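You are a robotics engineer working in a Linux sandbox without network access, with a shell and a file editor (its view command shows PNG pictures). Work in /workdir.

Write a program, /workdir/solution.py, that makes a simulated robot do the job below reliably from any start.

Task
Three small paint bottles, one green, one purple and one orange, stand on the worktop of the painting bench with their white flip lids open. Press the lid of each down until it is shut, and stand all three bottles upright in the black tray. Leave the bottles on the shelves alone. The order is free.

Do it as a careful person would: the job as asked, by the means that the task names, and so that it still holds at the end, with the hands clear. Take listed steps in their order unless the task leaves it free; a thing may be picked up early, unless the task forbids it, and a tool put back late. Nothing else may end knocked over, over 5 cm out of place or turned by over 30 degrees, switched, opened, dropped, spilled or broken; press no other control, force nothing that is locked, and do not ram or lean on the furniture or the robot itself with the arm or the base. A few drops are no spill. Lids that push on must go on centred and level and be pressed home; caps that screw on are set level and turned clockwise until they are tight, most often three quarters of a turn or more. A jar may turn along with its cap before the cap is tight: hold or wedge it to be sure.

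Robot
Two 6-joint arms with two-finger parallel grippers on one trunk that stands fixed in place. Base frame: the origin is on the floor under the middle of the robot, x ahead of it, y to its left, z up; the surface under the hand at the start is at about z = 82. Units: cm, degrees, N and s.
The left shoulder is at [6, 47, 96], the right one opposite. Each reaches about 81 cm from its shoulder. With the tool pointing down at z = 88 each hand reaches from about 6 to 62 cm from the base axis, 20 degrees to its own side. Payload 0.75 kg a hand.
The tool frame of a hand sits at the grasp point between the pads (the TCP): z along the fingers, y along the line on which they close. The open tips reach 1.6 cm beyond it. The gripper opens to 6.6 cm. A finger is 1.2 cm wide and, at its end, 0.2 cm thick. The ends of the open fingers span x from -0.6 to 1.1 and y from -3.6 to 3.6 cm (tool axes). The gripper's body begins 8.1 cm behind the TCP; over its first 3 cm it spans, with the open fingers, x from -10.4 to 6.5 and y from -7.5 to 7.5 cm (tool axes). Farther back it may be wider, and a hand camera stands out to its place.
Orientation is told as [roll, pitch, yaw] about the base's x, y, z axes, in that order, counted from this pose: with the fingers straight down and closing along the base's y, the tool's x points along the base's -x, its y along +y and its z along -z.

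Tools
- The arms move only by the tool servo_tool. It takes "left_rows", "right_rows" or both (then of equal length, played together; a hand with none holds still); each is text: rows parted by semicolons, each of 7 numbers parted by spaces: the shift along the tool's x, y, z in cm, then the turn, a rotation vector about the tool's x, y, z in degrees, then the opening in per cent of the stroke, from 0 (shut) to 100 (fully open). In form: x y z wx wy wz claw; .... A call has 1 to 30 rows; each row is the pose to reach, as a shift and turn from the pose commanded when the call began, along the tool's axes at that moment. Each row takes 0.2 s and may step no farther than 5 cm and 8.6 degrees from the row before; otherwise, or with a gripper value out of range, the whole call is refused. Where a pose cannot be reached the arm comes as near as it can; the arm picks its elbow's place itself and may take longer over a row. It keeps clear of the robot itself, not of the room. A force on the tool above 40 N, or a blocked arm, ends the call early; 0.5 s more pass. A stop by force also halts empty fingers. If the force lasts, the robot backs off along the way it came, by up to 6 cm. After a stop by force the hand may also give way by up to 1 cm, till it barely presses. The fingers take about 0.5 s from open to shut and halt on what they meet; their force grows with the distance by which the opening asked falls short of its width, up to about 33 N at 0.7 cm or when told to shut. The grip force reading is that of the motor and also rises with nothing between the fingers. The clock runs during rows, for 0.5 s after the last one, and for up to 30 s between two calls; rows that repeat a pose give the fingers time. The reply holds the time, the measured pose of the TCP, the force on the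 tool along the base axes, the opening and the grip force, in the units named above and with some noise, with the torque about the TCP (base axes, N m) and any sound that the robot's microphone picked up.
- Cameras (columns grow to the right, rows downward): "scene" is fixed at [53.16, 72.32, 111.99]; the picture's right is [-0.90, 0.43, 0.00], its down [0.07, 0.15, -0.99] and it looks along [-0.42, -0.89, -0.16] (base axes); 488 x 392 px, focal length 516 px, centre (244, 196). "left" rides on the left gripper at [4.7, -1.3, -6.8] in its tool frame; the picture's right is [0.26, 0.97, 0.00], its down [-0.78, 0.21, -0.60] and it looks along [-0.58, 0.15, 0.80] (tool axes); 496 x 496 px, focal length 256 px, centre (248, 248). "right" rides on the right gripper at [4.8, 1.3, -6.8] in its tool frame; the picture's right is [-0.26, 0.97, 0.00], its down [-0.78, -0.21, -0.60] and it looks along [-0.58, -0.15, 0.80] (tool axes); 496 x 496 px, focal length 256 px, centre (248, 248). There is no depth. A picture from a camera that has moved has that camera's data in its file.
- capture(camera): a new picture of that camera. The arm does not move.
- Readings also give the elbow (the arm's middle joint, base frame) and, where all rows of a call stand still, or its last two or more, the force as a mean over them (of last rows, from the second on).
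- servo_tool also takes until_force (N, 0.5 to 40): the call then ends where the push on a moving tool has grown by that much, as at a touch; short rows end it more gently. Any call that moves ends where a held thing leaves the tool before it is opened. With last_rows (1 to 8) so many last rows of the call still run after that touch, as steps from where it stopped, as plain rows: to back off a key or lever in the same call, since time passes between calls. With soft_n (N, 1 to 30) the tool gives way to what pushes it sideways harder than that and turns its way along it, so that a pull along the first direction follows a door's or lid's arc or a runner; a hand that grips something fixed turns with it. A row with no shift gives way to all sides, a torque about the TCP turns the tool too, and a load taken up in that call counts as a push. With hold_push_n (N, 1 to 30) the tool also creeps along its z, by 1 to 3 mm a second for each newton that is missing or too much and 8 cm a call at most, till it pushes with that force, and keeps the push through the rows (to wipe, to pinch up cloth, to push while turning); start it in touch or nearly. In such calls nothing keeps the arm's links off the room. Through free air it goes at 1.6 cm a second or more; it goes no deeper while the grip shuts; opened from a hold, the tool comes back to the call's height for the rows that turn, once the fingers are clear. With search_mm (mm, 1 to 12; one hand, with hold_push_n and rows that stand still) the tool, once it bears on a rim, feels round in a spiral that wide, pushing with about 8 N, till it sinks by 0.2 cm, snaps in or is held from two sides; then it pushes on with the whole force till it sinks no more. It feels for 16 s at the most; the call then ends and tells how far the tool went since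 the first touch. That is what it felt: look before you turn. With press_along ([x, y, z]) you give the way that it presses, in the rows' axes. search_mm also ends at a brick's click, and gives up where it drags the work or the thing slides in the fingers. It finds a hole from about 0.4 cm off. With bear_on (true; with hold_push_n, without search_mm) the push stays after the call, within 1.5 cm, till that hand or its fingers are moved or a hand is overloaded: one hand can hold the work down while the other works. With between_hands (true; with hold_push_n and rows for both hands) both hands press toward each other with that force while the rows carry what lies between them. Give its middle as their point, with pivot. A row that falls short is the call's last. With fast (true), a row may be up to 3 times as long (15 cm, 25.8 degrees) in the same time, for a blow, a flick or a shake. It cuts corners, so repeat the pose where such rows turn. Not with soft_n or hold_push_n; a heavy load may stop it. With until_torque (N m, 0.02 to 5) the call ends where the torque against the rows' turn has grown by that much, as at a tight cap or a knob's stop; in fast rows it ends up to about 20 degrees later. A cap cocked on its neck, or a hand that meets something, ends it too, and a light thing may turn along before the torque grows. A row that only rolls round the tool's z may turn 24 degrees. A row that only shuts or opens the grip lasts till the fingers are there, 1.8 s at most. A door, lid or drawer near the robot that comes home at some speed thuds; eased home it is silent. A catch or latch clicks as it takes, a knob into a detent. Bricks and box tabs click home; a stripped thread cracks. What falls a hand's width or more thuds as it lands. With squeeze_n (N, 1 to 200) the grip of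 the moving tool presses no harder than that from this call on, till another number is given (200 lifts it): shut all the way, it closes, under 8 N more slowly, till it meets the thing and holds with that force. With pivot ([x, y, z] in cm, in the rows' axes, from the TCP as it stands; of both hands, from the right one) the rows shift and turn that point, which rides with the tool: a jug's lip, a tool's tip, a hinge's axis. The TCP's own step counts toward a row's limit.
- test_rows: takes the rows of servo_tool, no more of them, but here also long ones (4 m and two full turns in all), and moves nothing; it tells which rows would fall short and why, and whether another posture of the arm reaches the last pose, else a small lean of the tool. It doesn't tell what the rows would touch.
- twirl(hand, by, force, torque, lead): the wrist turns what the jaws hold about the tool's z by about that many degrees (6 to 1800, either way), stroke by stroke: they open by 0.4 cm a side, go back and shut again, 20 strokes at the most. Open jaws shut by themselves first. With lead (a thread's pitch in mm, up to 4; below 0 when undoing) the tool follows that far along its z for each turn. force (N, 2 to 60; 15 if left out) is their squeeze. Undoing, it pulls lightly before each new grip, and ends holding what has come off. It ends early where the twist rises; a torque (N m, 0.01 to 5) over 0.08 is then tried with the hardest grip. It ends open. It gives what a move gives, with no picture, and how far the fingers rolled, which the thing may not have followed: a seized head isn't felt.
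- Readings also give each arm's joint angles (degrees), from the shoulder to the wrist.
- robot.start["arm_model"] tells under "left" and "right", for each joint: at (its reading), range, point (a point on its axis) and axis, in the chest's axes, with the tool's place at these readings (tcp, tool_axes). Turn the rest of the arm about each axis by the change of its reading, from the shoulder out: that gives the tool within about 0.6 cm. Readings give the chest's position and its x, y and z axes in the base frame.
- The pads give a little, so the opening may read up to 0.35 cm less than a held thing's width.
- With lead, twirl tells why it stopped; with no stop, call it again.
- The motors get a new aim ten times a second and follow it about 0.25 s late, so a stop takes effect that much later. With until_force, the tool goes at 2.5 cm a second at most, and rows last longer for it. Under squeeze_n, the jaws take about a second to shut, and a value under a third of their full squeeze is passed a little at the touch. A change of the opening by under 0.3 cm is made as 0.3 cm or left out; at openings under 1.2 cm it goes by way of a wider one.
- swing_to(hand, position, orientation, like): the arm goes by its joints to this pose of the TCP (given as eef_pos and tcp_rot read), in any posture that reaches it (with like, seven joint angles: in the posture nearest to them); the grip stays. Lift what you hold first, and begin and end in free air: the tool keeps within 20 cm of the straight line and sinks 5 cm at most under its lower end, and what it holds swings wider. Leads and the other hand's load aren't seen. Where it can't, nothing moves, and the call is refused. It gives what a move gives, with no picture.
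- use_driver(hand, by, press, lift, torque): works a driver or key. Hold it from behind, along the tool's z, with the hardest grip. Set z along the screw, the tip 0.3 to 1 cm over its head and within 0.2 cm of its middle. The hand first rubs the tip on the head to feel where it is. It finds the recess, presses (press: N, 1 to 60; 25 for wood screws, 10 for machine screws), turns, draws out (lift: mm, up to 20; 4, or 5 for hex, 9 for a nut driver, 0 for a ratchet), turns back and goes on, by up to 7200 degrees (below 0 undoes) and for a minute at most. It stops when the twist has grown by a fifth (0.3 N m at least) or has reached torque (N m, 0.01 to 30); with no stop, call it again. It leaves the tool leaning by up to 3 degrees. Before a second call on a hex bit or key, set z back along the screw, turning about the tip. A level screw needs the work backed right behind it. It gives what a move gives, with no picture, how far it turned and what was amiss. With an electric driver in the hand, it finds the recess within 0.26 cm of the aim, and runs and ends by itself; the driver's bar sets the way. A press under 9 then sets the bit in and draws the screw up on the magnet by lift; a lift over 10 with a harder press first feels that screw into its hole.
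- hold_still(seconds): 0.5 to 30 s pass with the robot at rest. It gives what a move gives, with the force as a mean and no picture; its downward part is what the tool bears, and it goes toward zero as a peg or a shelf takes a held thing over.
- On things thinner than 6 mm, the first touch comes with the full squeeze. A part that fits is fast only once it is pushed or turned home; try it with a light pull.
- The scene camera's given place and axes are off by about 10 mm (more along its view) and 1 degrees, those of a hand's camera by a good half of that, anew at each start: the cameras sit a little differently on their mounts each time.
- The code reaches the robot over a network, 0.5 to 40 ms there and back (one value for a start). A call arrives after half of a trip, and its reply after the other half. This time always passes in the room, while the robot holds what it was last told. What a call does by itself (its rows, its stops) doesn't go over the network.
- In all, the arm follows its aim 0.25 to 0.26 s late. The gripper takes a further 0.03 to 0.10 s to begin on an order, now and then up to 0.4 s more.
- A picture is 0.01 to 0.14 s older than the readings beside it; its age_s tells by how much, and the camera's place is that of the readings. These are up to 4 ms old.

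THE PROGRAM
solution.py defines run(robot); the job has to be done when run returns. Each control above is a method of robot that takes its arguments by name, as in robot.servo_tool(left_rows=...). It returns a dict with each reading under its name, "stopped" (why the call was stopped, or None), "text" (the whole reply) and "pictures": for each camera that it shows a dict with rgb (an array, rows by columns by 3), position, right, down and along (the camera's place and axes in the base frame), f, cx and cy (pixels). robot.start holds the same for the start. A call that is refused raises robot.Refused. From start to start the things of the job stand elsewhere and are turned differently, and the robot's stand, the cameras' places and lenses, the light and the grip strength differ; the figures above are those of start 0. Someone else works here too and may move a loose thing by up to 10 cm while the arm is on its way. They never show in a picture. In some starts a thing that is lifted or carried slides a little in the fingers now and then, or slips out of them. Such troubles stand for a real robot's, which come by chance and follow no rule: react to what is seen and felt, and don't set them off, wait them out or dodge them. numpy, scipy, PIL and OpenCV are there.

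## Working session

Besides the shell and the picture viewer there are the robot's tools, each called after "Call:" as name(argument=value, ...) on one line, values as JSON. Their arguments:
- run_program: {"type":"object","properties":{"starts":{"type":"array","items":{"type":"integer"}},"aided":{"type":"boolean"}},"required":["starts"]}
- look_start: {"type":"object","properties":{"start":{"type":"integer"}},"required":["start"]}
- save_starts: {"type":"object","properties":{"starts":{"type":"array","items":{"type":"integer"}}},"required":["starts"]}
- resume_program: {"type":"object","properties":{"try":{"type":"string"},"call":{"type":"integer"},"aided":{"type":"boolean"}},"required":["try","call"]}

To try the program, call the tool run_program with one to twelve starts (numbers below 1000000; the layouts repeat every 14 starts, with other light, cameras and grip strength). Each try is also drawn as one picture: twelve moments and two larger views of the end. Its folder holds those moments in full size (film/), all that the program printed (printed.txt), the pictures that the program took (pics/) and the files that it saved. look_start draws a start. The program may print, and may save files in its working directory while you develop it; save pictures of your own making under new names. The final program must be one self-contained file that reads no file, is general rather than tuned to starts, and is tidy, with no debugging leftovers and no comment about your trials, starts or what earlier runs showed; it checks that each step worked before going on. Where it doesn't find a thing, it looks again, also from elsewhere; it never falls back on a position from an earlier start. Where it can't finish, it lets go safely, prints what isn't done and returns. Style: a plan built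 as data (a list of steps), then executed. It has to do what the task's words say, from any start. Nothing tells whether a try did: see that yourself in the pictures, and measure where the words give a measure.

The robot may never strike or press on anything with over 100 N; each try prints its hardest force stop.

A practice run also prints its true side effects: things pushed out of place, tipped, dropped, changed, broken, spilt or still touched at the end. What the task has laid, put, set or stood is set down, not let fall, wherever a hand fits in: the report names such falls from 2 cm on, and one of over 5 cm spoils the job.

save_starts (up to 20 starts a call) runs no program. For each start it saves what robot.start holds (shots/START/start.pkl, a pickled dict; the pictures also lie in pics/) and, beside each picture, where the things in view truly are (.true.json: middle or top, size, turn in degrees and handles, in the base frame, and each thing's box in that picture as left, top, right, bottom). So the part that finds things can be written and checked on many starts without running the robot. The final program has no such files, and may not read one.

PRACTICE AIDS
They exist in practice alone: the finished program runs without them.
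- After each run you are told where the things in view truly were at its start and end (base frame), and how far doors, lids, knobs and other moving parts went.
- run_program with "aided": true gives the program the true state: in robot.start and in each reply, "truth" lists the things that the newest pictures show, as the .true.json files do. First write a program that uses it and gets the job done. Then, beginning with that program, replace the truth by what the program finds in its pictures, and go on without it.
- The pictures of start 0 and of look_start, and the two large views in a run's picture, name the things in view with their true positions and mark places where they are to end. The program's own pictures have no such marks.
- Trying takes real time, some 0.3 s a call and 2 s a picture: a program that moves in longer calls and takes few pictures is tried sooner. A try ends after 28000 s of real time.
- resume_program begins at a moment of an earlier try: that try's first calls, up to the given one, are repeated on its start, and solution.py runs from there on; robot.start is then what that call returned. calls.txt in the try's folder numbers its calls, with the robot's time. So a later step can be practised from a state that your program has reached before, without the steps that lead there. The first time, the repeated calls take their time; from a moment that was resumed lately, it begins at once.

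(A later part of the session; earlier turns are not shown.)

```bash
cd /workdir/dev; cat models.py
```

```text
# ---------------------------------------------------------------- the things in the pictures

BENCH_X, BENCH_Y = (20.0, 63.0), (-62.0, 62.0)      # where things are looked for
BOTTLE_HEIGHT, BODY_RADIUS, CAP_RADIUS = 9.1, 1.6, 1.3
CAP_TOP = TABLE + BOTTLE_HEIGHT
GRASP_DEPTH = 3.2               # a bottle is carried this far under its cap's top
BODY_GRIP = 2.75                # fingers wider apart than this hold the body, not the cap
LID_OPEN = 100.0
HINGE = np.array([CAP_RADIUS, 0.0, 0.0])


def rings(*radii_and_heights, count=24):
    circle = np.array([heading(360.0 * k / count) for k in range(count)])
    return np.vstack([radius * circle + height * UP for radius, height in radii_and_heights])


def finger_parts(p, rot, width, back=5.6):
    """The two fingers from their tips to some way back, as wedges."""
    tip = np.array([[0.5, 0, TIP], [-0.5, 0, TIP], [0.5, 0.1, TIP], [-0.5, 0.1, TIP]])
    slant = np.array([[0.29, 0.0, -1], [-0.21, 0.03, -1], [0.29, 0.2, -1], [-0.21, 0.2, -1]])
    wedge = np.vstack([tip, tip + back * slant]) + [0, width / 2, 0]
    return [p + wedge * [1, side, 1] @ rot.T for side in (-1, 1)]


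class Bottle:
    """A bottle's pose: the middle of its cap's top, its axes (x to the hinge, z up the bottle), its lid's angle."""

    CAP = rings((CAP_RADIUS, 0.0), (CAP_RADIUS, -1.35))
    BODY = rings((1.2, -1.4), (1.5, -1.9), (BODY_RADIUS, -2.4), (BODY_RADIUS, -BOTTLE_HEIGHT))
    LID = rings((CAP_RADIUS, 0.0), (CAP_RADIUS, 0.8))

    def __init__(self, colour, top, axes, lid):
        self.colour, self.top, self.axes, self.lid = colour, np.array(top, float), axes, lid

    def point(self, local):
        return self.top + np.asarray(local) @ self.axes.T

    def on_lid(self, local, lid=None):
        """Where a point of the lid, given as it lies when shut, is at an angle."""
        return self.point(HINGE + (np.asarray(local) - HINGE) @ turn([0, self.lid if lid is None else lid, 0]).T)

    def parts(self):
        return [self.point(self.CAP), self.point(self.BODY), self.on_lid(self.LID)]

    def spheres(self):
        """Middles of spheres as wide as the bottle that fill it and its lid."""
        return np.vstack([self.point(grid([0], [0], np.arange(-8.0, -0.4, 1.5))), self.on_lid([0, 0, 0.4])])

    def lid_change(self, other):
        """About how many degrees this bottle's lid stands otherwise than another's, opened or turned."""
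        a, b = (bottle.on_lid([0, 0, 0.4]) - bottle.top for bottle in (self, other))
        return math.degrees(np.linalg.norm(a - b) / CAP_RADIUS)

    def stands(self):
        return self.axes[2, 2] > 0.93

    def waist(self):
        """The point of its axis by which it is carried."""
        return self.point([0, 0, -GRASP_DEPTH])

    def lowest(self):
        return np.vstack(self.parts()[:2])[:, 2].min()

    def levelled(self):
        """A bottle at rest only seems to slant, by as much as the hand is off its reading."""
        axis = self.axes[:, 2]
        if self.stands():
            return self.moved(turn(righting(axis, UP)), self.top, self.top)
        if abs(axis[2]) < 0.15:
            return self.moved(turn(righting(axis, heading(angle_of(axis)))), self.waist(), self.waist())
        return self

    def moved(self, rot, origin, new_origin):
        """This bottle turned about a point that then goes to another place."""
        return Bottle(self.colour, new_origin + rot @ (self.top - origin), rot @ self.axes, self.lid)

    def changed(self, x):
        """This bottle shifted by x[:3], turned about its own axes by x[3:6], its lid opened by x[6]."""
        return Bottle(self.colour, self.top + x[:3], self.axes @ turn(x[3:6]), self.lid + x[6])


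# A pose found in a picture: how well its areas and its edges match, and the share of its head's outline that was found.
Fit = collections.namedtuple("Fit", "bottle areas edges support")


def slide_bottle(picture, bottle, reach):
    """Slide the bottle's silhouette over the picture by up to 'reach' cm. Returns the best score and pose."""
    depth = (bottle.top - picture.position) @ picture.axes[2]
    zoom = 8.0 * max(depth, 4.0) / picture.focal
    cap, body, lid = [np.clip(picture.project(part), -200, 700) * zoom for part in bottle.parts()]
    corner = np.vstack([cap, body, lid]).min(axis=0) - 6
    size = np.int32(np.vstack([cap, body, lid]).max(axis=0) + 7 - corner)
    layers = np.zeros((3, size[1], size[0]), np.float32)
    for layer, pixels in zip((0, 1, 0), (cap, body, lid)):
        cv2.fillConvexPoly(layers[layer], np.int32(16 * cv2.convexHull(np.float32(pixels - corner))), 1.0, shift=4)
    whole = layers.max(axis=0)
    layers[1], layers[2] = whole - layers[0], cv2.dilate(whole, np.ones((9, 9))) - whole
    margin = int(8 * reach)
    window = cv2.warpAffine(picture.evidence(bottle.colour), np.c_[zoom * np.eye(2), margin - corner], tuple(size + 2 * margin))
    scores = cv2.matchTemplate(window, np.dstack(layers), cv2.TM_CCORR) / 64
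    row, column = np.unravel_index(scores.argmax(), scores.shape)
    pixel = picture.project(bottle.top) + (np.array([column, row]) - margin) / zoom
    return scores.max(), Bottle(bottle.colour, picture.nearest_at(pixel, bottle.top), bottle.axes, bottle.lid)


def fit_bottle(picture, score, bottle, sigma):
    """Refine a slid pose on the edges."""
    body = np.maximum(picture.pale, picture.paint[bottle.colour])
    x, found = fit_outline(picture, lambda x: bottle.changed(x).parts(), sigma,
                           [picture.pale, body, picture.pale], (7, 5, 4, 3, 3))
    fitted, (seen, hit) = bottle.changed(x), found.T
    edges = (2 * hit - seen) @ [1, 0.3, 1] * np.linalg.norm(fitted.top - picture.position) / 100
    return Fit(fitted, score, edges, (hit[0] + hit[2]) / (seen[0] + seen[2] + 3))


def dull_lid(picture, bottle):
    """How much darker than the cap the lid looks, from 0 to 1: a grey thing behind the bottle is no lid."""
    cap, _, lid = bottle.parts()
    points = np.array([0.8 * part + 0.2 * part.mean(axis=0) for part in (cap, lid)])
    cap_light, lid_light = np.percentile(sample(picture.rgb, picture.project(points))[..., 1], 80, axis=1)
    return ramp(lid_light / (cap_light + 1), 0.8, 0.65)


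def best_fit(picture, guesses, reach, sigma, surprise):
    """The best fit from the first and the most promising of some guessed poses.

    'surprise' tells how far a pose is from what was expected; such a pose has to fit clearly better.
    """
    slid = [slide_bottle(picture, guess, reach) for guess in guesses]
    slid = [(score - 6 * dull_lid(picture, bottle), bottle) for score, bottle in slid]
    ranked = sorted(slid, key=lambda pair: -pair[0])
    best_of_lid = {bottle.lid: (score, bottle) for score, bottle in reversed(ranked)}
    chosen = dict.fromkeys([slid[0], *ranked[:3], *best_of_lid.values()])
    fits = [fit_bottle(picture, score, bottle, sigma) for score, bottle in chosen]
    return max(fits, key=lambda fit: 2 * fit.areas + fit.edges - min(surprise(fit.bottle), 2.5))


def paint_areas(picture, bottle):
    """For each colour, the square centimetres of it within a bottle's outline."""
    mask = np.zeros(picture.clear.shape, np.float32)
    cap, body, lid = bottle.parts()
    for part, value in ((body, 1.0), (cap, 0.0), (lid, 0.0)):
        cv2.fillConvexPoly(mask, np.int32(cv2.convexHull(np.float32(picture.project(part)))), value)
    pixel = np.linalg.norm(bottle.point([0, 0, -4]) - picture.position) / picture.focal
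    return {colour: (mask * picture.clear * paint).sum() * pixel ** 2 for colour, paint in picture.paint.items()}


def likely_places(picture, colour, axis, height, spacing):
    """Score every place on the bench for a bottle with this axis and its cap at this height."""
    tops = grid(np.arange(*BENCH_X, spacing), np.arange(*BENCH_Y, spacing), [height])
    tops = tops[sample(picture.white * picture.clear, picture.project(tops[:, None] - 0.3 * axis))[:, 0] > 0.3]
    if not len(tops):
        return []
    side = np.cross(picture.position - tops, axis)
    side /= np.linalg.norm(side, axis=1, keepdims=True) + 1e-6
    frames = np.stack([np.broadcast_to(-axis, side.shape), side, np.cross(axis, side)], axis=1)

    def at(image, downs, across, front):
        return sample(image, picture.project(tops[:, None] + grid(downs, across, [front]) @ frames))

    evidence, downs = picture.evidence(colour), np.arange(2.8, 8.5, 0.4)
    paint = np.sort(at(picture.paint[colour] * picture.clear, downs, [-0.9, 0, 0.9], 1.4), axis=1)[:, -5:].mean(axis=1)
    scores = (at(evidence, [0, 0.8], [-0.9, 0, 0.9], 0)[..., 0].mean(axis=1) + paint
              + at(evidence, downs[::2], [-1, 0, 1], 0)[..., 1].mean(axis=1)
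              + 3 * at(evidence, [0.5, 3, 5, 7], [-2.4, 2.4], 0)[..., 2].mean(axis=1))
    return [(scores[k], tops[k], axis) for k in np.argsort(-scores)[:40] if paint[k] > 0.15]


def find_bottle(picture, colour, lids, lying=False):
    """Search the whole picture for the bottle of a colour, its lid at one of the given angles. Returns a fit or None."""
    if lying:
        places = [place for angle in range(0, 360, 12)
                  for place in likely_places(picture, colour, heading(angle), TABLE + BODY_RADIUS, 0.7)]
    else:
        places = likely_places(picture, colour, UP, CAP_TOP, 0.4)
    tried = []
    for score, top, axis in sorted(places, key=lambda place: -place[0]):
        if score < 0.6 or len(tried) == 3:
            break
        if any(np.linalg.norm(top - other) < 2.5 for other in tried):
            continue
        tried.append(top)
        axes = turn([0, 0, angle_of(axis)]) @ turn([0, 90 * lying, 0])
        guesses = [Bottle(colour, top, axes @ turn([0, 0, angle]), lid)
                   for lid in lids for angle in (range(0, 360, 15) if lid else [0])]
        sigma = [1, 1, 0.6, 4 + 4 * lying, 4 + 4 * lying, 15, 3]
        fit = best_fit(picture, guesses, 1.2, sigma, lambda bottle: abs(bottle.lid - lids[0]) / 10)
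        paints = paint_areas(picture, fit.bottle)
        if fit.support > 0.6 and fit.edges > 2 and paints[colour] > 0.15 and colour == max(paints, key=paints.get):
            return fit
    return None


class Load:
    """A bottle in a hand. Its label and paint, as first seen there, show how it has slid since."""

    def __init__(self, hand, bottle, picture):
        waist = hand.rot.T @ (bottle.waist() - hand.p) * [1, 0, 1]
        self.first = self.pose = bottle.moved(hand.rot.T, bottle.waist(), waist)
        self.hand, self.origin = hand, bottle.waist()
        front = angle_of(self.pose.axes.T @ (hand.camera - waist))
        angles, heights = grid(np.arange(-45, 46, 7.5), np.arange(-8.8, 0.7, 0.2)).T
        radii = np.interp(heights, [-2.4, -1.9, -1.4, -1.35], [BODY_RADIUS, 1.5, 1.2, CAP_RADIUS])
        skin = self.pose.point(np.array([heading(front + angle) for angle in angles]) * radii[:, None] + heights[:, None] * UP)
        self.skin = skin[sample(picture.clear, picture.project(hand.p + skin[None] @ hand.rot.T))[0] > 0.99]
        self.looks = self.tones(picture, np.zeros((1, 3)))[0]

    def slipped(self, along, across, tilt):
        """The turn and the waist's new place after a slip between the pads."""
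        axis = self.first.axes[:, 2]
        rot = turn([0, tilt, 0])
        return rot, self.first.waist() + rot @ (along * axis + across * np.cross([0, 1, 0], axis))

    def tones(self, picture, slips):
        poses = [self.slipped(*slip) for slip in slips]
        skins = np.array([waist + (self.skin - self.first.waist()) @ rot.T for rot, waist in poses])
        tones = sample(cv2.GaussianBlur(picture.tone, (0, 0), 2.0), picture.project(self.hand.p + skins @ self.hand.rot.T))
        tones = (tones - tones.mean(axis=1, keepdims=True)).reshape(len(slips), -1)
        return tones / (np.linalg.norm(tones, axis=1, keepdims=True) + 1e-6)

    def is_held(self):
        return self.hand.width > 2.0

    def follow(self, picture):
        """Find how the bottle sits in the fingers now. Returns how well that matches the picture, up to 1."""
        slides = np.arange(-3.0, 1.1, 0.2) if self.hand.width > BODY_GRIP else np.arange(-4.6, -2.5, 0.2)
        slips = grid(slides, np.arange(-0.8, 0.9, 0.4), np.arange(-48.0, 49.0, 4.0))
        for size in (1.0, 0.5, 0.25, 0.25):
            matches = self.tones(picture, slips) @ self.looks
            best = slips[(matches - np.abs(slips) @ [0.004, 0.02, 0.0005]).argmax()]
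            slips = best + size * grid(*[np.linspace(-1, 1, 5)] * 3) * [0.3, 0.4, 5.0]
        rot, waist = self.slipped(*best)
        self.pose = self.first.moved(rot, self.first.waist(), waist)
        return matches.max()

    def bottle(self, p=None, rot=None):
        """The bottle in the base frame, with the hand where it is or at another pose."""
        return self.pose.moved(self.hand.rot if rot is None else rot, np.zeros(3), self.hand.p if p is None else p)

    def hand_pose(self, spot, rot):
        """The hand's pose that has the bottle's waist over a spot and its lowest point at the spot's height."""
        bottle = self.bottle(np.zeros(3), rot)
        return spot - [*bottle.waist()[:2], bottle.lowest()], rot


class Tray:
    """The tray's pose: the middle of its underside and its axes (x along it)."""

    LENGTH, WIDTH, HEIGHT, FLOOR = 22.0, 14.0, 2.5, 0.4

    def __init__(self, middle, axes):
        self.middle, self.axes = np.array(middle, float), axes

    def point(self, local):
        return self.middle + np.asarray(local) @ self.axes.T

    def parts(self):
        corner = rings((1.0, 0.0), count=16) @ turn([0, 0, 11.25])
        rim = corner + np.sign(corner) * [self.LENGTH / 2 - 1, self.WIDTH / 2 - 1, 0]
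        return [self.point(np.vstack([rim + self.HEIGHT * UP, rim - 0.2 * np.sign(corner)]))]

    def holds(self, points, margin=0.0):
        local = np.abs((points - self.middle) @ self.axes)
        return (local[..., 0] < self.LENGTH / 2 + margin) & (local[..., 1] < self.WIDTH / 2 + margin)

    def levelled(self):
        return Tray([*self.middle[:2], TABLE], turn([0, 0, angle_of(self.axes[:, 0])]))

    def changed(self, x):
        return Tray(self.middle + x[:3], self.axes @ turn(x[3:]))


def fit_tray(picture, tray, needed):
    """Refine a pose on the rim's edges; None if they are not found or less than 'needed' of the rim is in view."""
    x, found = fit_outline(picture, lambda x: tray.changed(x).parts(), [2, 2, 0.7, 3, 3, 6], [picture.dark],
                           (48, 32, 20, 12, 6, 4, 3), outside=1 - picture.dark)
    fitted, support = tray.changed(x), found[0, 1] / (found[0, 0] + 10)
    corners = fitted.parts()[0][1:16:4]
    in_view = sample(picture.clear, picture.project(np.linspace(corners, np.roll(corners, 1, axis=0), 12))).mean()
    return fitted if support > 0.6 and in_view >= needed else None


def find_tray(picture):
    """Search the picture for a dark rectangle with worktop around it."""
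    xs, ys = np.arange(BENCH_X[0] - 15, BENCH_X[1] + 15, 0.5), np.arange(BENCH_Y[0] - 15, BENCH_Y[1] + 15, 0.5)
    plane = grid(xs, ys, [TABLE + 2]).reshape(len(xs), len(ys), 3)
    maps = np.dstack([picture.dark - picture.wood, picture.wood - 0.7 * picture.dark]) * picture.clear[:, :, None]
    flat = sample(maps, picture.project(plane))
    steps, guesses = np.arange(-15, 15.1, 0.5), []
    for angle in range(0, 180, 6):
        local = np.abs(grid(steps, steps, [0]) @ turn([0, 0, angle])).reshape(len(steps), len(steps), 3)
        out = np.maximum(local[..., 0] - Tray.LENGTH / 2, local[..., 1] - Tray.WIDTH / 2)
        template = np.float32(np.dstack([(out < 0) * np.where(out > -2, 1, 0.4), (out > 0) * (out < 2)]))
        scores = cv2.matchTemplate(flat, template / template.sum(), cv2.TM_CCORR)
        row, column = np.unravel_index(scores.argmax(), scores.shape)
        guesses.append((scores.max(), Tray([xs[row] + 15, ys[column] + 15, TABLE], turn([0, 0, angle]))))
    score, tray = max(guesses, key=lambda pair: pair[0])
    return fit_tray(picture, tray, 0.7) if score > 0.35 else None
```

```bash
cd /workdir/dev; sed -n 1,420p task.py
```

```text
# ---------------------------------------------------------------- the hands

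TRAVEL_HEIGHT = 96.5            # a travelling hand stays above this, clear of all that stands on the bench
HAND_BOXES = np.array([[[-10.4, -7.5, -30.0], [6.5, 7.5, -8.1]], [[2.7, -3.3, -8.1], [6.7, 3.3, -5.8]]])
HAND_CORNERS = np.vstack([grid(box[:, 0], np.linspace(*box[:, 1], 3), box[1:, 2]) for box in HAND_BOXES])


def box_distance(points, boxes):
    outside = np.maximum(boxes[:, None, 0] - points, points - boxes[:, None, 1]).clip(min=0)
    return np.linalg.norm(outside, axis=2).min()


def apart(a, b):
    """The distance between places, seen from above."""
    return np.linalg.norm((a - b)[..., :2], axis=-1)


class Hand(Arm):
    """An arm with its camera."""

    def __init__(self, robot, side):
        super().__init__(robot, side)
        shot = robot.start["pictures"][side]
        self.camera = self.rot.T @ (np.array(shot["position"]) - self.p)
        self.sight = self.rot.T @ unit(np.array(shot["along"]) - 0.5 * np.array(shot["down"]))
        self.correction = np.zeros(6)
        self.rest = np.array([30.0, 45.0 * np.sign(self.kin.shoulder[1]), 110.0])

    def shot(self):
        return self.robot.capture(camera=self.side)["pictures"][self.side]

    def picture(self):
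        return Picture(self.shot(), self.correction).without(finger_parts(self.p, self.rot, self.width, back=7.5))

    def calibrate(self, pictures):
        """Find how the camera sits from where the open fingers show. Returns whether they were found."""
        picture = pictures[-1]
        picture.tone = np.max([other.tone for other in pictures], axis=0)
        dark = ramp(picture.tone[:, :, 0], math.log(125), math.log(100))
        fingers = finger_parts(self.p, self.rot, self.width)
        picture.clear[:] = 0
        for finger in fingers:
            cv2.circle(picture.clear, np.int32(picture.project(finger[0])), 120, 1.0, -1)

        def shape(x):
            return [picture.position + ((finger - picture.position) @ picture.axes.T - x[:3]) @ turn(x[3:]).T @ picture.axes
                    for finger in fingers]

        fits = [fit_outline(picture, shape, [0.4, 0.4, 1.0, 0.5, 0.5, 0.5], [dark, dark], (40, 25, 12, 6, 3, 3),
                            start=[0, 0, depth, 0, 0, 0]) for depth in (-1.5, 0.0, 1.5)]
        correction, found = max(fits, key=lambda fit: fit[1][:, 1].sum())
        if (found[:, 1] > 0.8 * found[:, 0] + 1).all():
            self.correction = correction
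        return self.correction.any()

    def reaches(self, p, rot, margin=3.0):
        return self.kin.margin(self.kin.solve(p, rot)) > margin

    def bearing(self, p):
        return angle_of(p - self.kin.shoulder)

    def distance(self, p):
        return apart(p, self.kin.shoulder)

    def raised(self, p, rot):
        """The pose lifted to travel height, and drawn in as far as that takes."""
        lowest = p[2] + min((HAND_CORNERS @ rot[2]).min(), TIP * rot[2, 2] - 3.6 * abs(rot[2, 1]))
        p = p + UP * max(0.0, TRAVEL_HEIGHT - lowest)
        for back in np.arange(0.0, 10.0, 0.5):
            if self.reaches(p - back * heading(self.bearing(p)), rot, 0.5):
                return p - back * heading(self.bearing(p)), rot
        return p, rot

    def travel(self, p, rot, **options):
        """Go to a pose over the tops of everything."""
        first, last = self.raised(self.p, self.rot), self.raised(p, rot)
        a, b = self.kin.solve(*first, self.q), self.kin.solve(*last)
        if self.kin.margin(a) < 0 or self.kin.margin(b) < 0:
            raise Trouble("a pose is out of the %s arm's reach" % self.side)
        count = 1 + int(max(np.linalg.norm(last[0] - first[0]) / 3.0, np.abs(b - a).max() / 7.0))
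        poses = [self.raised(*self.kin.pose(q)) for q in np.linspace(a, b, count + 1)]
        poses += [(point, rot) for point in np.linspace(last[0], p, 2 + int(np.linalg.norm(last[0] - p) / 1.5))[1:]]
        self.expect(self.follow(poses, **options))

    def go(self, p, rot=None, **options):
        self.expect(self.move(p, rot, **options))

    def expect(self, stopped):
        if stopped:
            raise Trouble("the %s arm was %s" % (self.side, stopped))

    def back_out(self, distance):
        """Draw the fingers straight back, as far of the way as the arm can."""
        for way in np.arange(distance, 0.0, -1.0):
            if self.reaches(self.p - way * self.rot[:, 2], self.rot, 0.5):
                return self.go(self.p - way * self.rot[:, 2], step=1.2)

    def park(self):
        if np.linalg.norm(self.p - self.rest) > 3:
            self.travel(self.rest, tool_axes(0), opening=FULL_OPENING)

    def view(self, target, distance, slant, swing=0.0):
        """Put the camera where the target shows above the fingers, seen at a slant from the vertical."""
        for elbow, share, more in grid([52.0, 0.0], [1.0, 0.5, 0.0], np.arange(0, 45, 5)):
            rot = tool_axes(self.bearing(target) + share * swing, 10.0 - slant - more)
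            p, _ = self.raised(target - rot @ (distance * self.sight + self.camera), rot)
            if self.reaches(p, rot) and self.kin.solve(p, rot)[2] > elbow:
                return self.travel(p, rot, opening=FULL_OPENING)
        raise Trouble("the %s camera cannot be brought to bear" % self.side)


# ---------------------------------------------------------------- what is known of the bench

SURVEY = [(38, 22), (38, -24), (36, 0), (49, 22), (49, -26), (38, 42), (38, -44), (50, 0), (52, 42), (52, -44),
          (27, 20), (27, -20), (27, 0)]
GROUND = grid(np.arange(10.0, 76.0), np.arange(-70.0, 71.0), [TABLE]).reshape(66, 141, 3)
LID_ANGLES = (0.0, 15.0, 30.0, 45.0, 60.0, 80.0, LID_OPEN, 125.0, 148.0)
LID_SHUT = 10.0


class Bench:
    """The bottles, the tray and the free room, as the hands' cameras have seen them."""

    def __init__(self, hands):
        self.hands = hands
        self.bottles, self.tray = {}, None
        self.shut = set()
        self.doubts = dict.fromkeys(("tray",) + COLOURS, math.inf)
        self.swings = {colour: itertools.cycle((0, 45, -45)) for colour in COLOURS}
        self.bare = np.zeros(GROUND.shape[:2], np.float32)
        self.free = np.zeros_like(self.bare)

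    def take(self, hand):
        """Make room for a hand by parking the other."""
        for other in self.hands:
            if other is not hand:
                other.park()
        return hand

    def nearest_hand(self, p):
        return min(self.hands, key=lambda hand: hand.distance(p))

    def others(self, colour):
        return [bottle for name, bottle in self.bottles.items() if name != colour]

    def in_tray(self, bottle):
        return bottle.stands() and self.tray.holds(bottle.top, -BODY_RADIUS)

    def has_room(self, colour, spot, gap):
        return all(apart(spot, other.spheres()).min() > gap for other in self.others(colour))

    def floor(self, p):
        """The spot on the worktop or in the tray under a point."""
        return np.array([*p[:2], TABLE + Tray.FLOOR * self.tray.holds(p)])

    def free_room(self, points):
        """How far the worktop is bare around some points (rows by columns by 3)."""
        return sample(self.free, (points - GROUND[0, 0])[..., 1::-1])

    def look(self, hand):
        """Take a picture, and add what it shows of bare worktop to the map of free room."""
        picture = hand.picture()
        near = np.linalg.norm(GROUND - picture.position, axis=2) < 55
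        self.bare = np.maximum(self.bare, near * sample(picture.wood * picture.clear, picture.project(GROUND)))
        for bottle in self.bottles.values():
            self.bare[apart(GROUND[:, :, None], bottle.spheres()).min(axis=2) < 3.5] = 1
        known = self.bare if self.tray is None else np.maximum(self.bare, self.tray.holds(GROUND, 2.0))
        self.free = cv2.distanceTransform(np.uint8(cv2.blur(known, (3, 3)) > 0.45), cv2.DIST_L2, 5)
        return picture

    def record(self, picture, bottle):
        self.bottles[bottle.colour] = bottle.levelled()
        self.doubts[bottle.colour] = picture.doubt(bottle.top)
        return self.bottles[bottle.colour]

    def record_tray(self, picture, tray):
        self.tray = tray.levelled()
        self.doubts["tray"] = picture.doubt(tray.middle)

    def is_news(self, name, picture, old, new):
        """Whether a thing is seen better than before, or too far from its old place for an error of sight."""
        doubt = picture.doubt(new)
        return doubt < self.doubts[name] or apart(new, old) > doubt + self.doubts[name]

    def note(self, picture, wanted=()):
        """Search a picture for the tray and the bottles. Returns the names of what it shows."""
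        seen = set()
        for colour in COLOURS:
            old = self.bottles.get(colour)
            lids = [old.lid if old else LID_OPEN]
            if colour in wanted and colour not in self.shut:
                lids += [lid for lid in (LID_OPEN, 45.0, 0.0) if abs(lid - lids[0]) > 15]
            poses = (False, True) if old and (colour in wanted or not old.stands()) else (False,)
            fits = [fit for fit in (find_bottle(picture, colour, lids, lying) for lying in poses) if fit]
            new = max(fits, key=lambda fit: fit.edges).bottle if fits else None
            if new and np.linalg.norm(new.top - picture.position) < 45:
                seen.add(colour)
                if not old or new.stands() != old.stands() or self.is_news(colour, picture, old.top, new.top):
                    self.record(picture, new)
        tray = find_tray(picture)
        if tray:
            seen.add("tray")
            if not self.tray or self.is_news("tray", picture, self.tray.middle, tray.middle):
                self.record_tray(picture, tray)
        return seen

    def search(self, names):
        """Look over the bench, first where these things last were. Returns those that were not found."""
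        missing = set(names)
        last = {colour: bottle.waist() for colour, bottle in self.bottles.items()}
        if self.tray:
            last["tray"] = self.tray.middle
        spots = [last[name][:2] for name in sorted(missing & set(last))] + SURVEY
        spots = [np.array([x, y, TABLE + 4]) for x, y in spots]
        while missing and spots:
            if missing <= set(last):
                spots.sort(key=lambda spot: min(apart(spot, last[name]) for name in missing))
            spot = spots.pop(0)
            hand = self.take(self.nearest_hand(spot))
            hand.view(spot, 34.0, 35.0)
            missing -= self.note(self.look(hand), missing)
        return missing

    def track(self, picture, colour, reach, afresh=False):
        """Find a bottle again near where it was; None if it is not there. 'afresh', its lid may stand anyhow."""
        old = self.bottles[colour]
        distance = np.linalg.norm(old.top - picture.position)
        view = picture.without([part for other in self.others(colour) for part in other.parts()
                                if np.linalg.norm(other.top - picture.position) < distance])
        slant = 3.5 if old.stands() else 8.0
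        guesses, sigma = [old], [1, 1, 0.8, slant, slant, 3, 0.1 if colour in self.shut else 3]
        if afresh and colour not in self.shut:
            guesses += [Bottle(colour, old.top, old.axes @ turn([0, 0, angle]), lid)
                        for lid in LID_ANGLES for angle in (range(0, 360, 12) if lid else [0])]
            sigma[5:] = 12, 8
        new, areas, edges, support = best_fit(view, guesses, reach, sigma, lambda bottle: bottle.lid_change(old) / 10)
        paints = paint_areas(view, new)
        convincing = support > 0.48 and edges > 0 and areas + edges > 5.5 + 1.8 * apart(new.top, old.top)
        same = max(paints.values()) < 2 * paints[colour] + 1 and self.has_room(colour, new.top, 2.0)
        return self.record(picture, new) if convincing and same and new.stands() == old.stands() else None

    def inspect(self, colour):
        """Look closely at a bottle, searching for it if need be."""
        for _ in range(4):
            waist = self.bottles[colour].waist()
            hand = self.take(self.nearest_hand(waist))
            hand.view(waist + 1.5 * UP, 17.0 if self.bottles[colour].stands() else 22.0, 28.0, next(self.swings[colour]))
            picture = self.look(hand)
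            seen = self.note(picture)
            bottle = self.track(picture, colour, 3.0, afresh=True)
            if bottle and apart(bottle.waist(), waist) < 5:
                return bottle
            if colour not in seen:
                self.doubts[colour] = math.inf
                if self.search([colour]):
                    break
        raise Trouble("the %s bottle could not be made out" % colour)

    def inspect_tray(self, colour):
        """Look closely at the tray and the bottles in it, from the side on which a bottle waits."""
        for swing in (0, 40, -40):
            middle = self.tray.middle
            hand = self.take(self.nearest_hand(0.65 * middle + 0.35 * self.bottles[colour].top))
            hand.view(middle + 2 * UP, 27.0, 25.0, swing)
            picture = self.look(hand)
            self.doubts["tray"] = math.inf
            if "tray" not in self.note(picture):
                if self.search(["tray"]):
                    raise Trouble("the tray was not found")
            elif apart(self.tray.middle, middle) < 5:
                return self.track_in_tray(picture, colour)

    def track_in_tray(self, picture, colour):
        for other in self.others(colour):
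            if self.in_tray(other):
                self.track(picture, other.colour, 2.5)


# ---------------------------------------------------------------- planning the hands' poses

LID_PRESSABLE, LID_FOLDED = 58.0, 42.0
LID_SURPRISE = 20.0             # a lid seen this far from where it was expected calls for a new plan
LONGEST_STROKE = 33.0           # over a wider turn the hand strays from its reading enough to lift the bottle
PINCH_OPENING, GRASP_OPENING = 4.8, 5.2
CARRY_LIFT = 4.3                # of a carried bottle over the worktop: just over the tray's rim


class OutOfReach(Trouble):
    """No hand can do a step with the bottle where it is."""


def pinch_pose(bottle, flip, lean, roll):
    """Fingers on both sides of the lid; the hand leans toward the hinge and rolls in the lid's plane."""
    normal = bottle.axes @ turn([0, bottle.lid, 0]) @ UP
    rot = turn(roll * normal) @ bottle.axes @ turn([0, lean, 0]) @ turn([0, 0, flip]) @ TOOL_DOWN
    return bottle.on_lid([0, 0, 0.4]) - 1.0 * rot[:, 2], rot


def folded_pose(bottle, p, rot, angle):
    hinge, swing = bottle.point(HINGE), turn(-angle * bottle.axes[:, 1])
    return hinge + swing @ (p - hinge), swing @ rot


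def press_pose(bottle, rot, lid):
    """The shut fingers' tip on the lid's top, near its front."""
    normal = bottle.axes @ turn([0, lid, 0]) @ UP
    tip = bottle.on_lid([-0.55, 0, 0.8], lid) + normal * (np.abs(normal @ rot) @ [0.5, 0.15, 0])
    return tip - TIP * rot[:, 2], rot


def grasp_pose(bottle, rot):
    """Fingers on both sides of the waist; a lying bottle is taken square, with the tips clear of the worktop."""
    if bottle.stands():
        return bottle.waist(), rot
    across = unit(np.cross(bottle.axes[:, 2], UP))
    rot = turn(righting(rot[:, 1], across * np.sign(across @ rot[:, 1]))) @ rot
    return bottle.waist() - 0.8 * rot[:, 2], rot


class Planner:
    """Chooses, for each thing to be done, the hand and the pose with the most room."""

    def __init__(self, bench):
        self.bench, self.hands = bench, bench.hands
        self.shunned = []           # poses in which something went wrong

    def cost(self, hand, poses, colour, opening, slack=0.0, carried=False):
        """How awkward the worst of some poses at a bottle is; infinite if one is out of reach or touches something."""
        half = opening / 2
        boxes = np.vstack([HAND_BOXES, [[[-1.2, -half - 0.8, -2.0], [1.5, half + 0.8, TIP]],
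                                        [[-2.4, -half - 2.0, -8.1], [3.2, half + 2.0, -2.0]]]])
        worst, q = 0.0, None
        for p, rot in poses:
            q = hand.kin.solve(p, rot, q)
            margin = hand.kin.margin(q)
            if margin < 4 - 6 * slack:
                return math.inf
            corners = p + HAND_CORNERS @ rot.T
            gap = min([(corners[:, 2] - TABLE - 1.0 - Tray.HEIGHT * self.bench.tray.holds(corners, 2.0)).min()]
                      + [box_distance((bottle.spheres() - p) @ rot, HAND_BOXES if name == colour else boxes) - BODY_RADIUS
                         for name, bottle in self.bench.bottles.items() if not (carried and name == colour)])
            if gap < 0.7 - slack:
                return math.inf
            clutter = ramp(self.bench.free_room(corners[None])[0], 3.0, 0.0) * ramp(corners[:, 0], 25.0, 30.0)
            low = ramp(corners[:, 2], 95.0, 88.0) * (0.2 + clutter)
            stretch = ramp(q[2], 62.0, 30.0)        # a straight elbow turns its friction into a large force reading
            again = sum(ramp(np.trace(rot.T @ old_rot), 2.7, 2.95) for old, old_rot in self.shunned if apart(p, old) < 5)
            worst = max(worst, 15 * ramp(margin, 14.0, 4.0) + 50 * stretch + 25 * ramp(gap, 2.0, 0.5)
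                        + 40 * low.max() + 25 * again)
        return worst

    def cheapest(self, options, colour, opening, carried=False):
        """Of options (bias, hand, poses, choice), the least sum of bias and cost, with its hand and choice."""
        best = (math.inf, None, None)
        for bias, hand, poses, choice in sorted(options, key=lambda option: option[0]):
            if bias >= best[0]:
                break
            total = bias + self.cost(hand, poses, colour, opening, carried=carried)
            if total < best[0]:
                best = total, hand, choice
        return best

    def choose(self, options, colour, opening):
        _, hand, choice = self.cheapest(options, colour, opening)
        if hand is None:
            raise OutOfReach("no hand can get at the %s bottle" % colour)
        return hand, choice

    def fold(self, bottle):
        """The hand, its pinch and the angle of the stroke that swing the lid forward."""
        def poses(p, rot, stroke):
            yield p - 5.5 * rot[:, 2], rot
            for angle in np.linspace(0, stroke, 4):
                last, last_rot = folded_pose(bottle, p, rot, angle)
                yield last, last_rot
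            yield last - 5.5 * last_rot[:, 2], last_rot

        needed, options = bottle.lid - LID_FOLDED, []
        needed /= math.ceil(needed / LONGEST_STROKE)
        for pinch in grid([0, 180], np.arange(-30, 51, 5), [0, -15, 15, -30, 30]):
            p, rot = pinch_pose(bottle, *pinch)
            for hand, stroke in itertools.product(self.hands, {needed, min(needed, 20.0)}):
                bias = abs(pinch[1] - stroke / 2) / 2 + abs(pinch[2]) + pinch[0] / 60 + 2 * (needed - stroke)
                options.append((bias + hand.distance(p) / 2, hand, poses(p, rot, stroke), (pinch, stroke)))
        return self.choose(options, bottle.colour, PINCH_OPENING)

    def press(self, bottle):
        """The hand and its turn for pressing the lid; its camera is to see the lid from the side."""
        options = []
        for hand, (lean, swing) in itertools.product(self.hands, grid(np.arange(0, 51, 10), np.arange(-180, 180, 15))):
            rot = tool_axes(hand.bearing(bottle.top) + swing, -lean)
            first, last = press_pose(bottle, rot, bottle.lid)[0], press_pose(bottle, rot, 0.0)[0]
            bias = lean + abs(swing) / 15 + 12 * abs(rot[:, 1] @ bottle.axes[:, 1]) + hand.distance(bottle.top) / 2
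            options.append((bias, hand, [(first - 6 * rot[:, 2], rot), (first, rot), (last - 2 * UP, rot)], rot))
        return self.choose(options, bottle.colour, 0.0)

    @staticmethod
    def visit(p, rot):
        """The poses by which a hand comes to a bottle and lifts it, or sets it down and leaves it."""
        return [(p - 8 * rot[:, 2], rot), (p - 4 * rot[:, 2], rot), (p - 0.5 * UP, rot), (p + (CARRY_LIFT + 0.3) * UP, rot)]

    def ways_up(self, bottle, hands, leans):
        """Options for taking a lying bottle and swinging it upright where it is."""
        swing, along = righting(bottle.axes[:, 2], UP), turn([0, 0, angle_of(bottle.axes[:, 2])])
        for hand, (flip, lean) in itertools.product(hands, grid([0, 180], leans)):
            p, rot = grasp_pose(bottle, along @ turn([0, lean, 0]) @ turn([0, 0, flip]) @ TOOL_DOWN)
            end = np.array([*p[:2], TABLE + BOTTLE_HEIGHT - GRASP_DEPTH + 0.4])
            arc = [(p + share * (end - p) + CARRY_LIFT * UP, turn(share * swing) @ rot) for share in np.linspace(0, 1, 5)]
            yield hand.distance(p) / 2, hand, self.visit(p, rot) + arc + self.visit(end, arc[-1][1]), rot

    def stand_up(self, bottle):
        """The hand and its turn at the grasp for standing a bottle up."""
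        return self.choose(self.ways_up(bottle, self.hands, np.arange(20, 46, 3)), bottle.colour, GRASP_OPENING)

    def tray_spots(self, hand, colour):
        """Free spots in the tray with their biases: room is kept for bottles still to come, near to their hands."""
        def crowding(gaps):
            return 30 * ramp(gaps, 8.0, 5.2) + 1000 * (gaps < 5.2)
```

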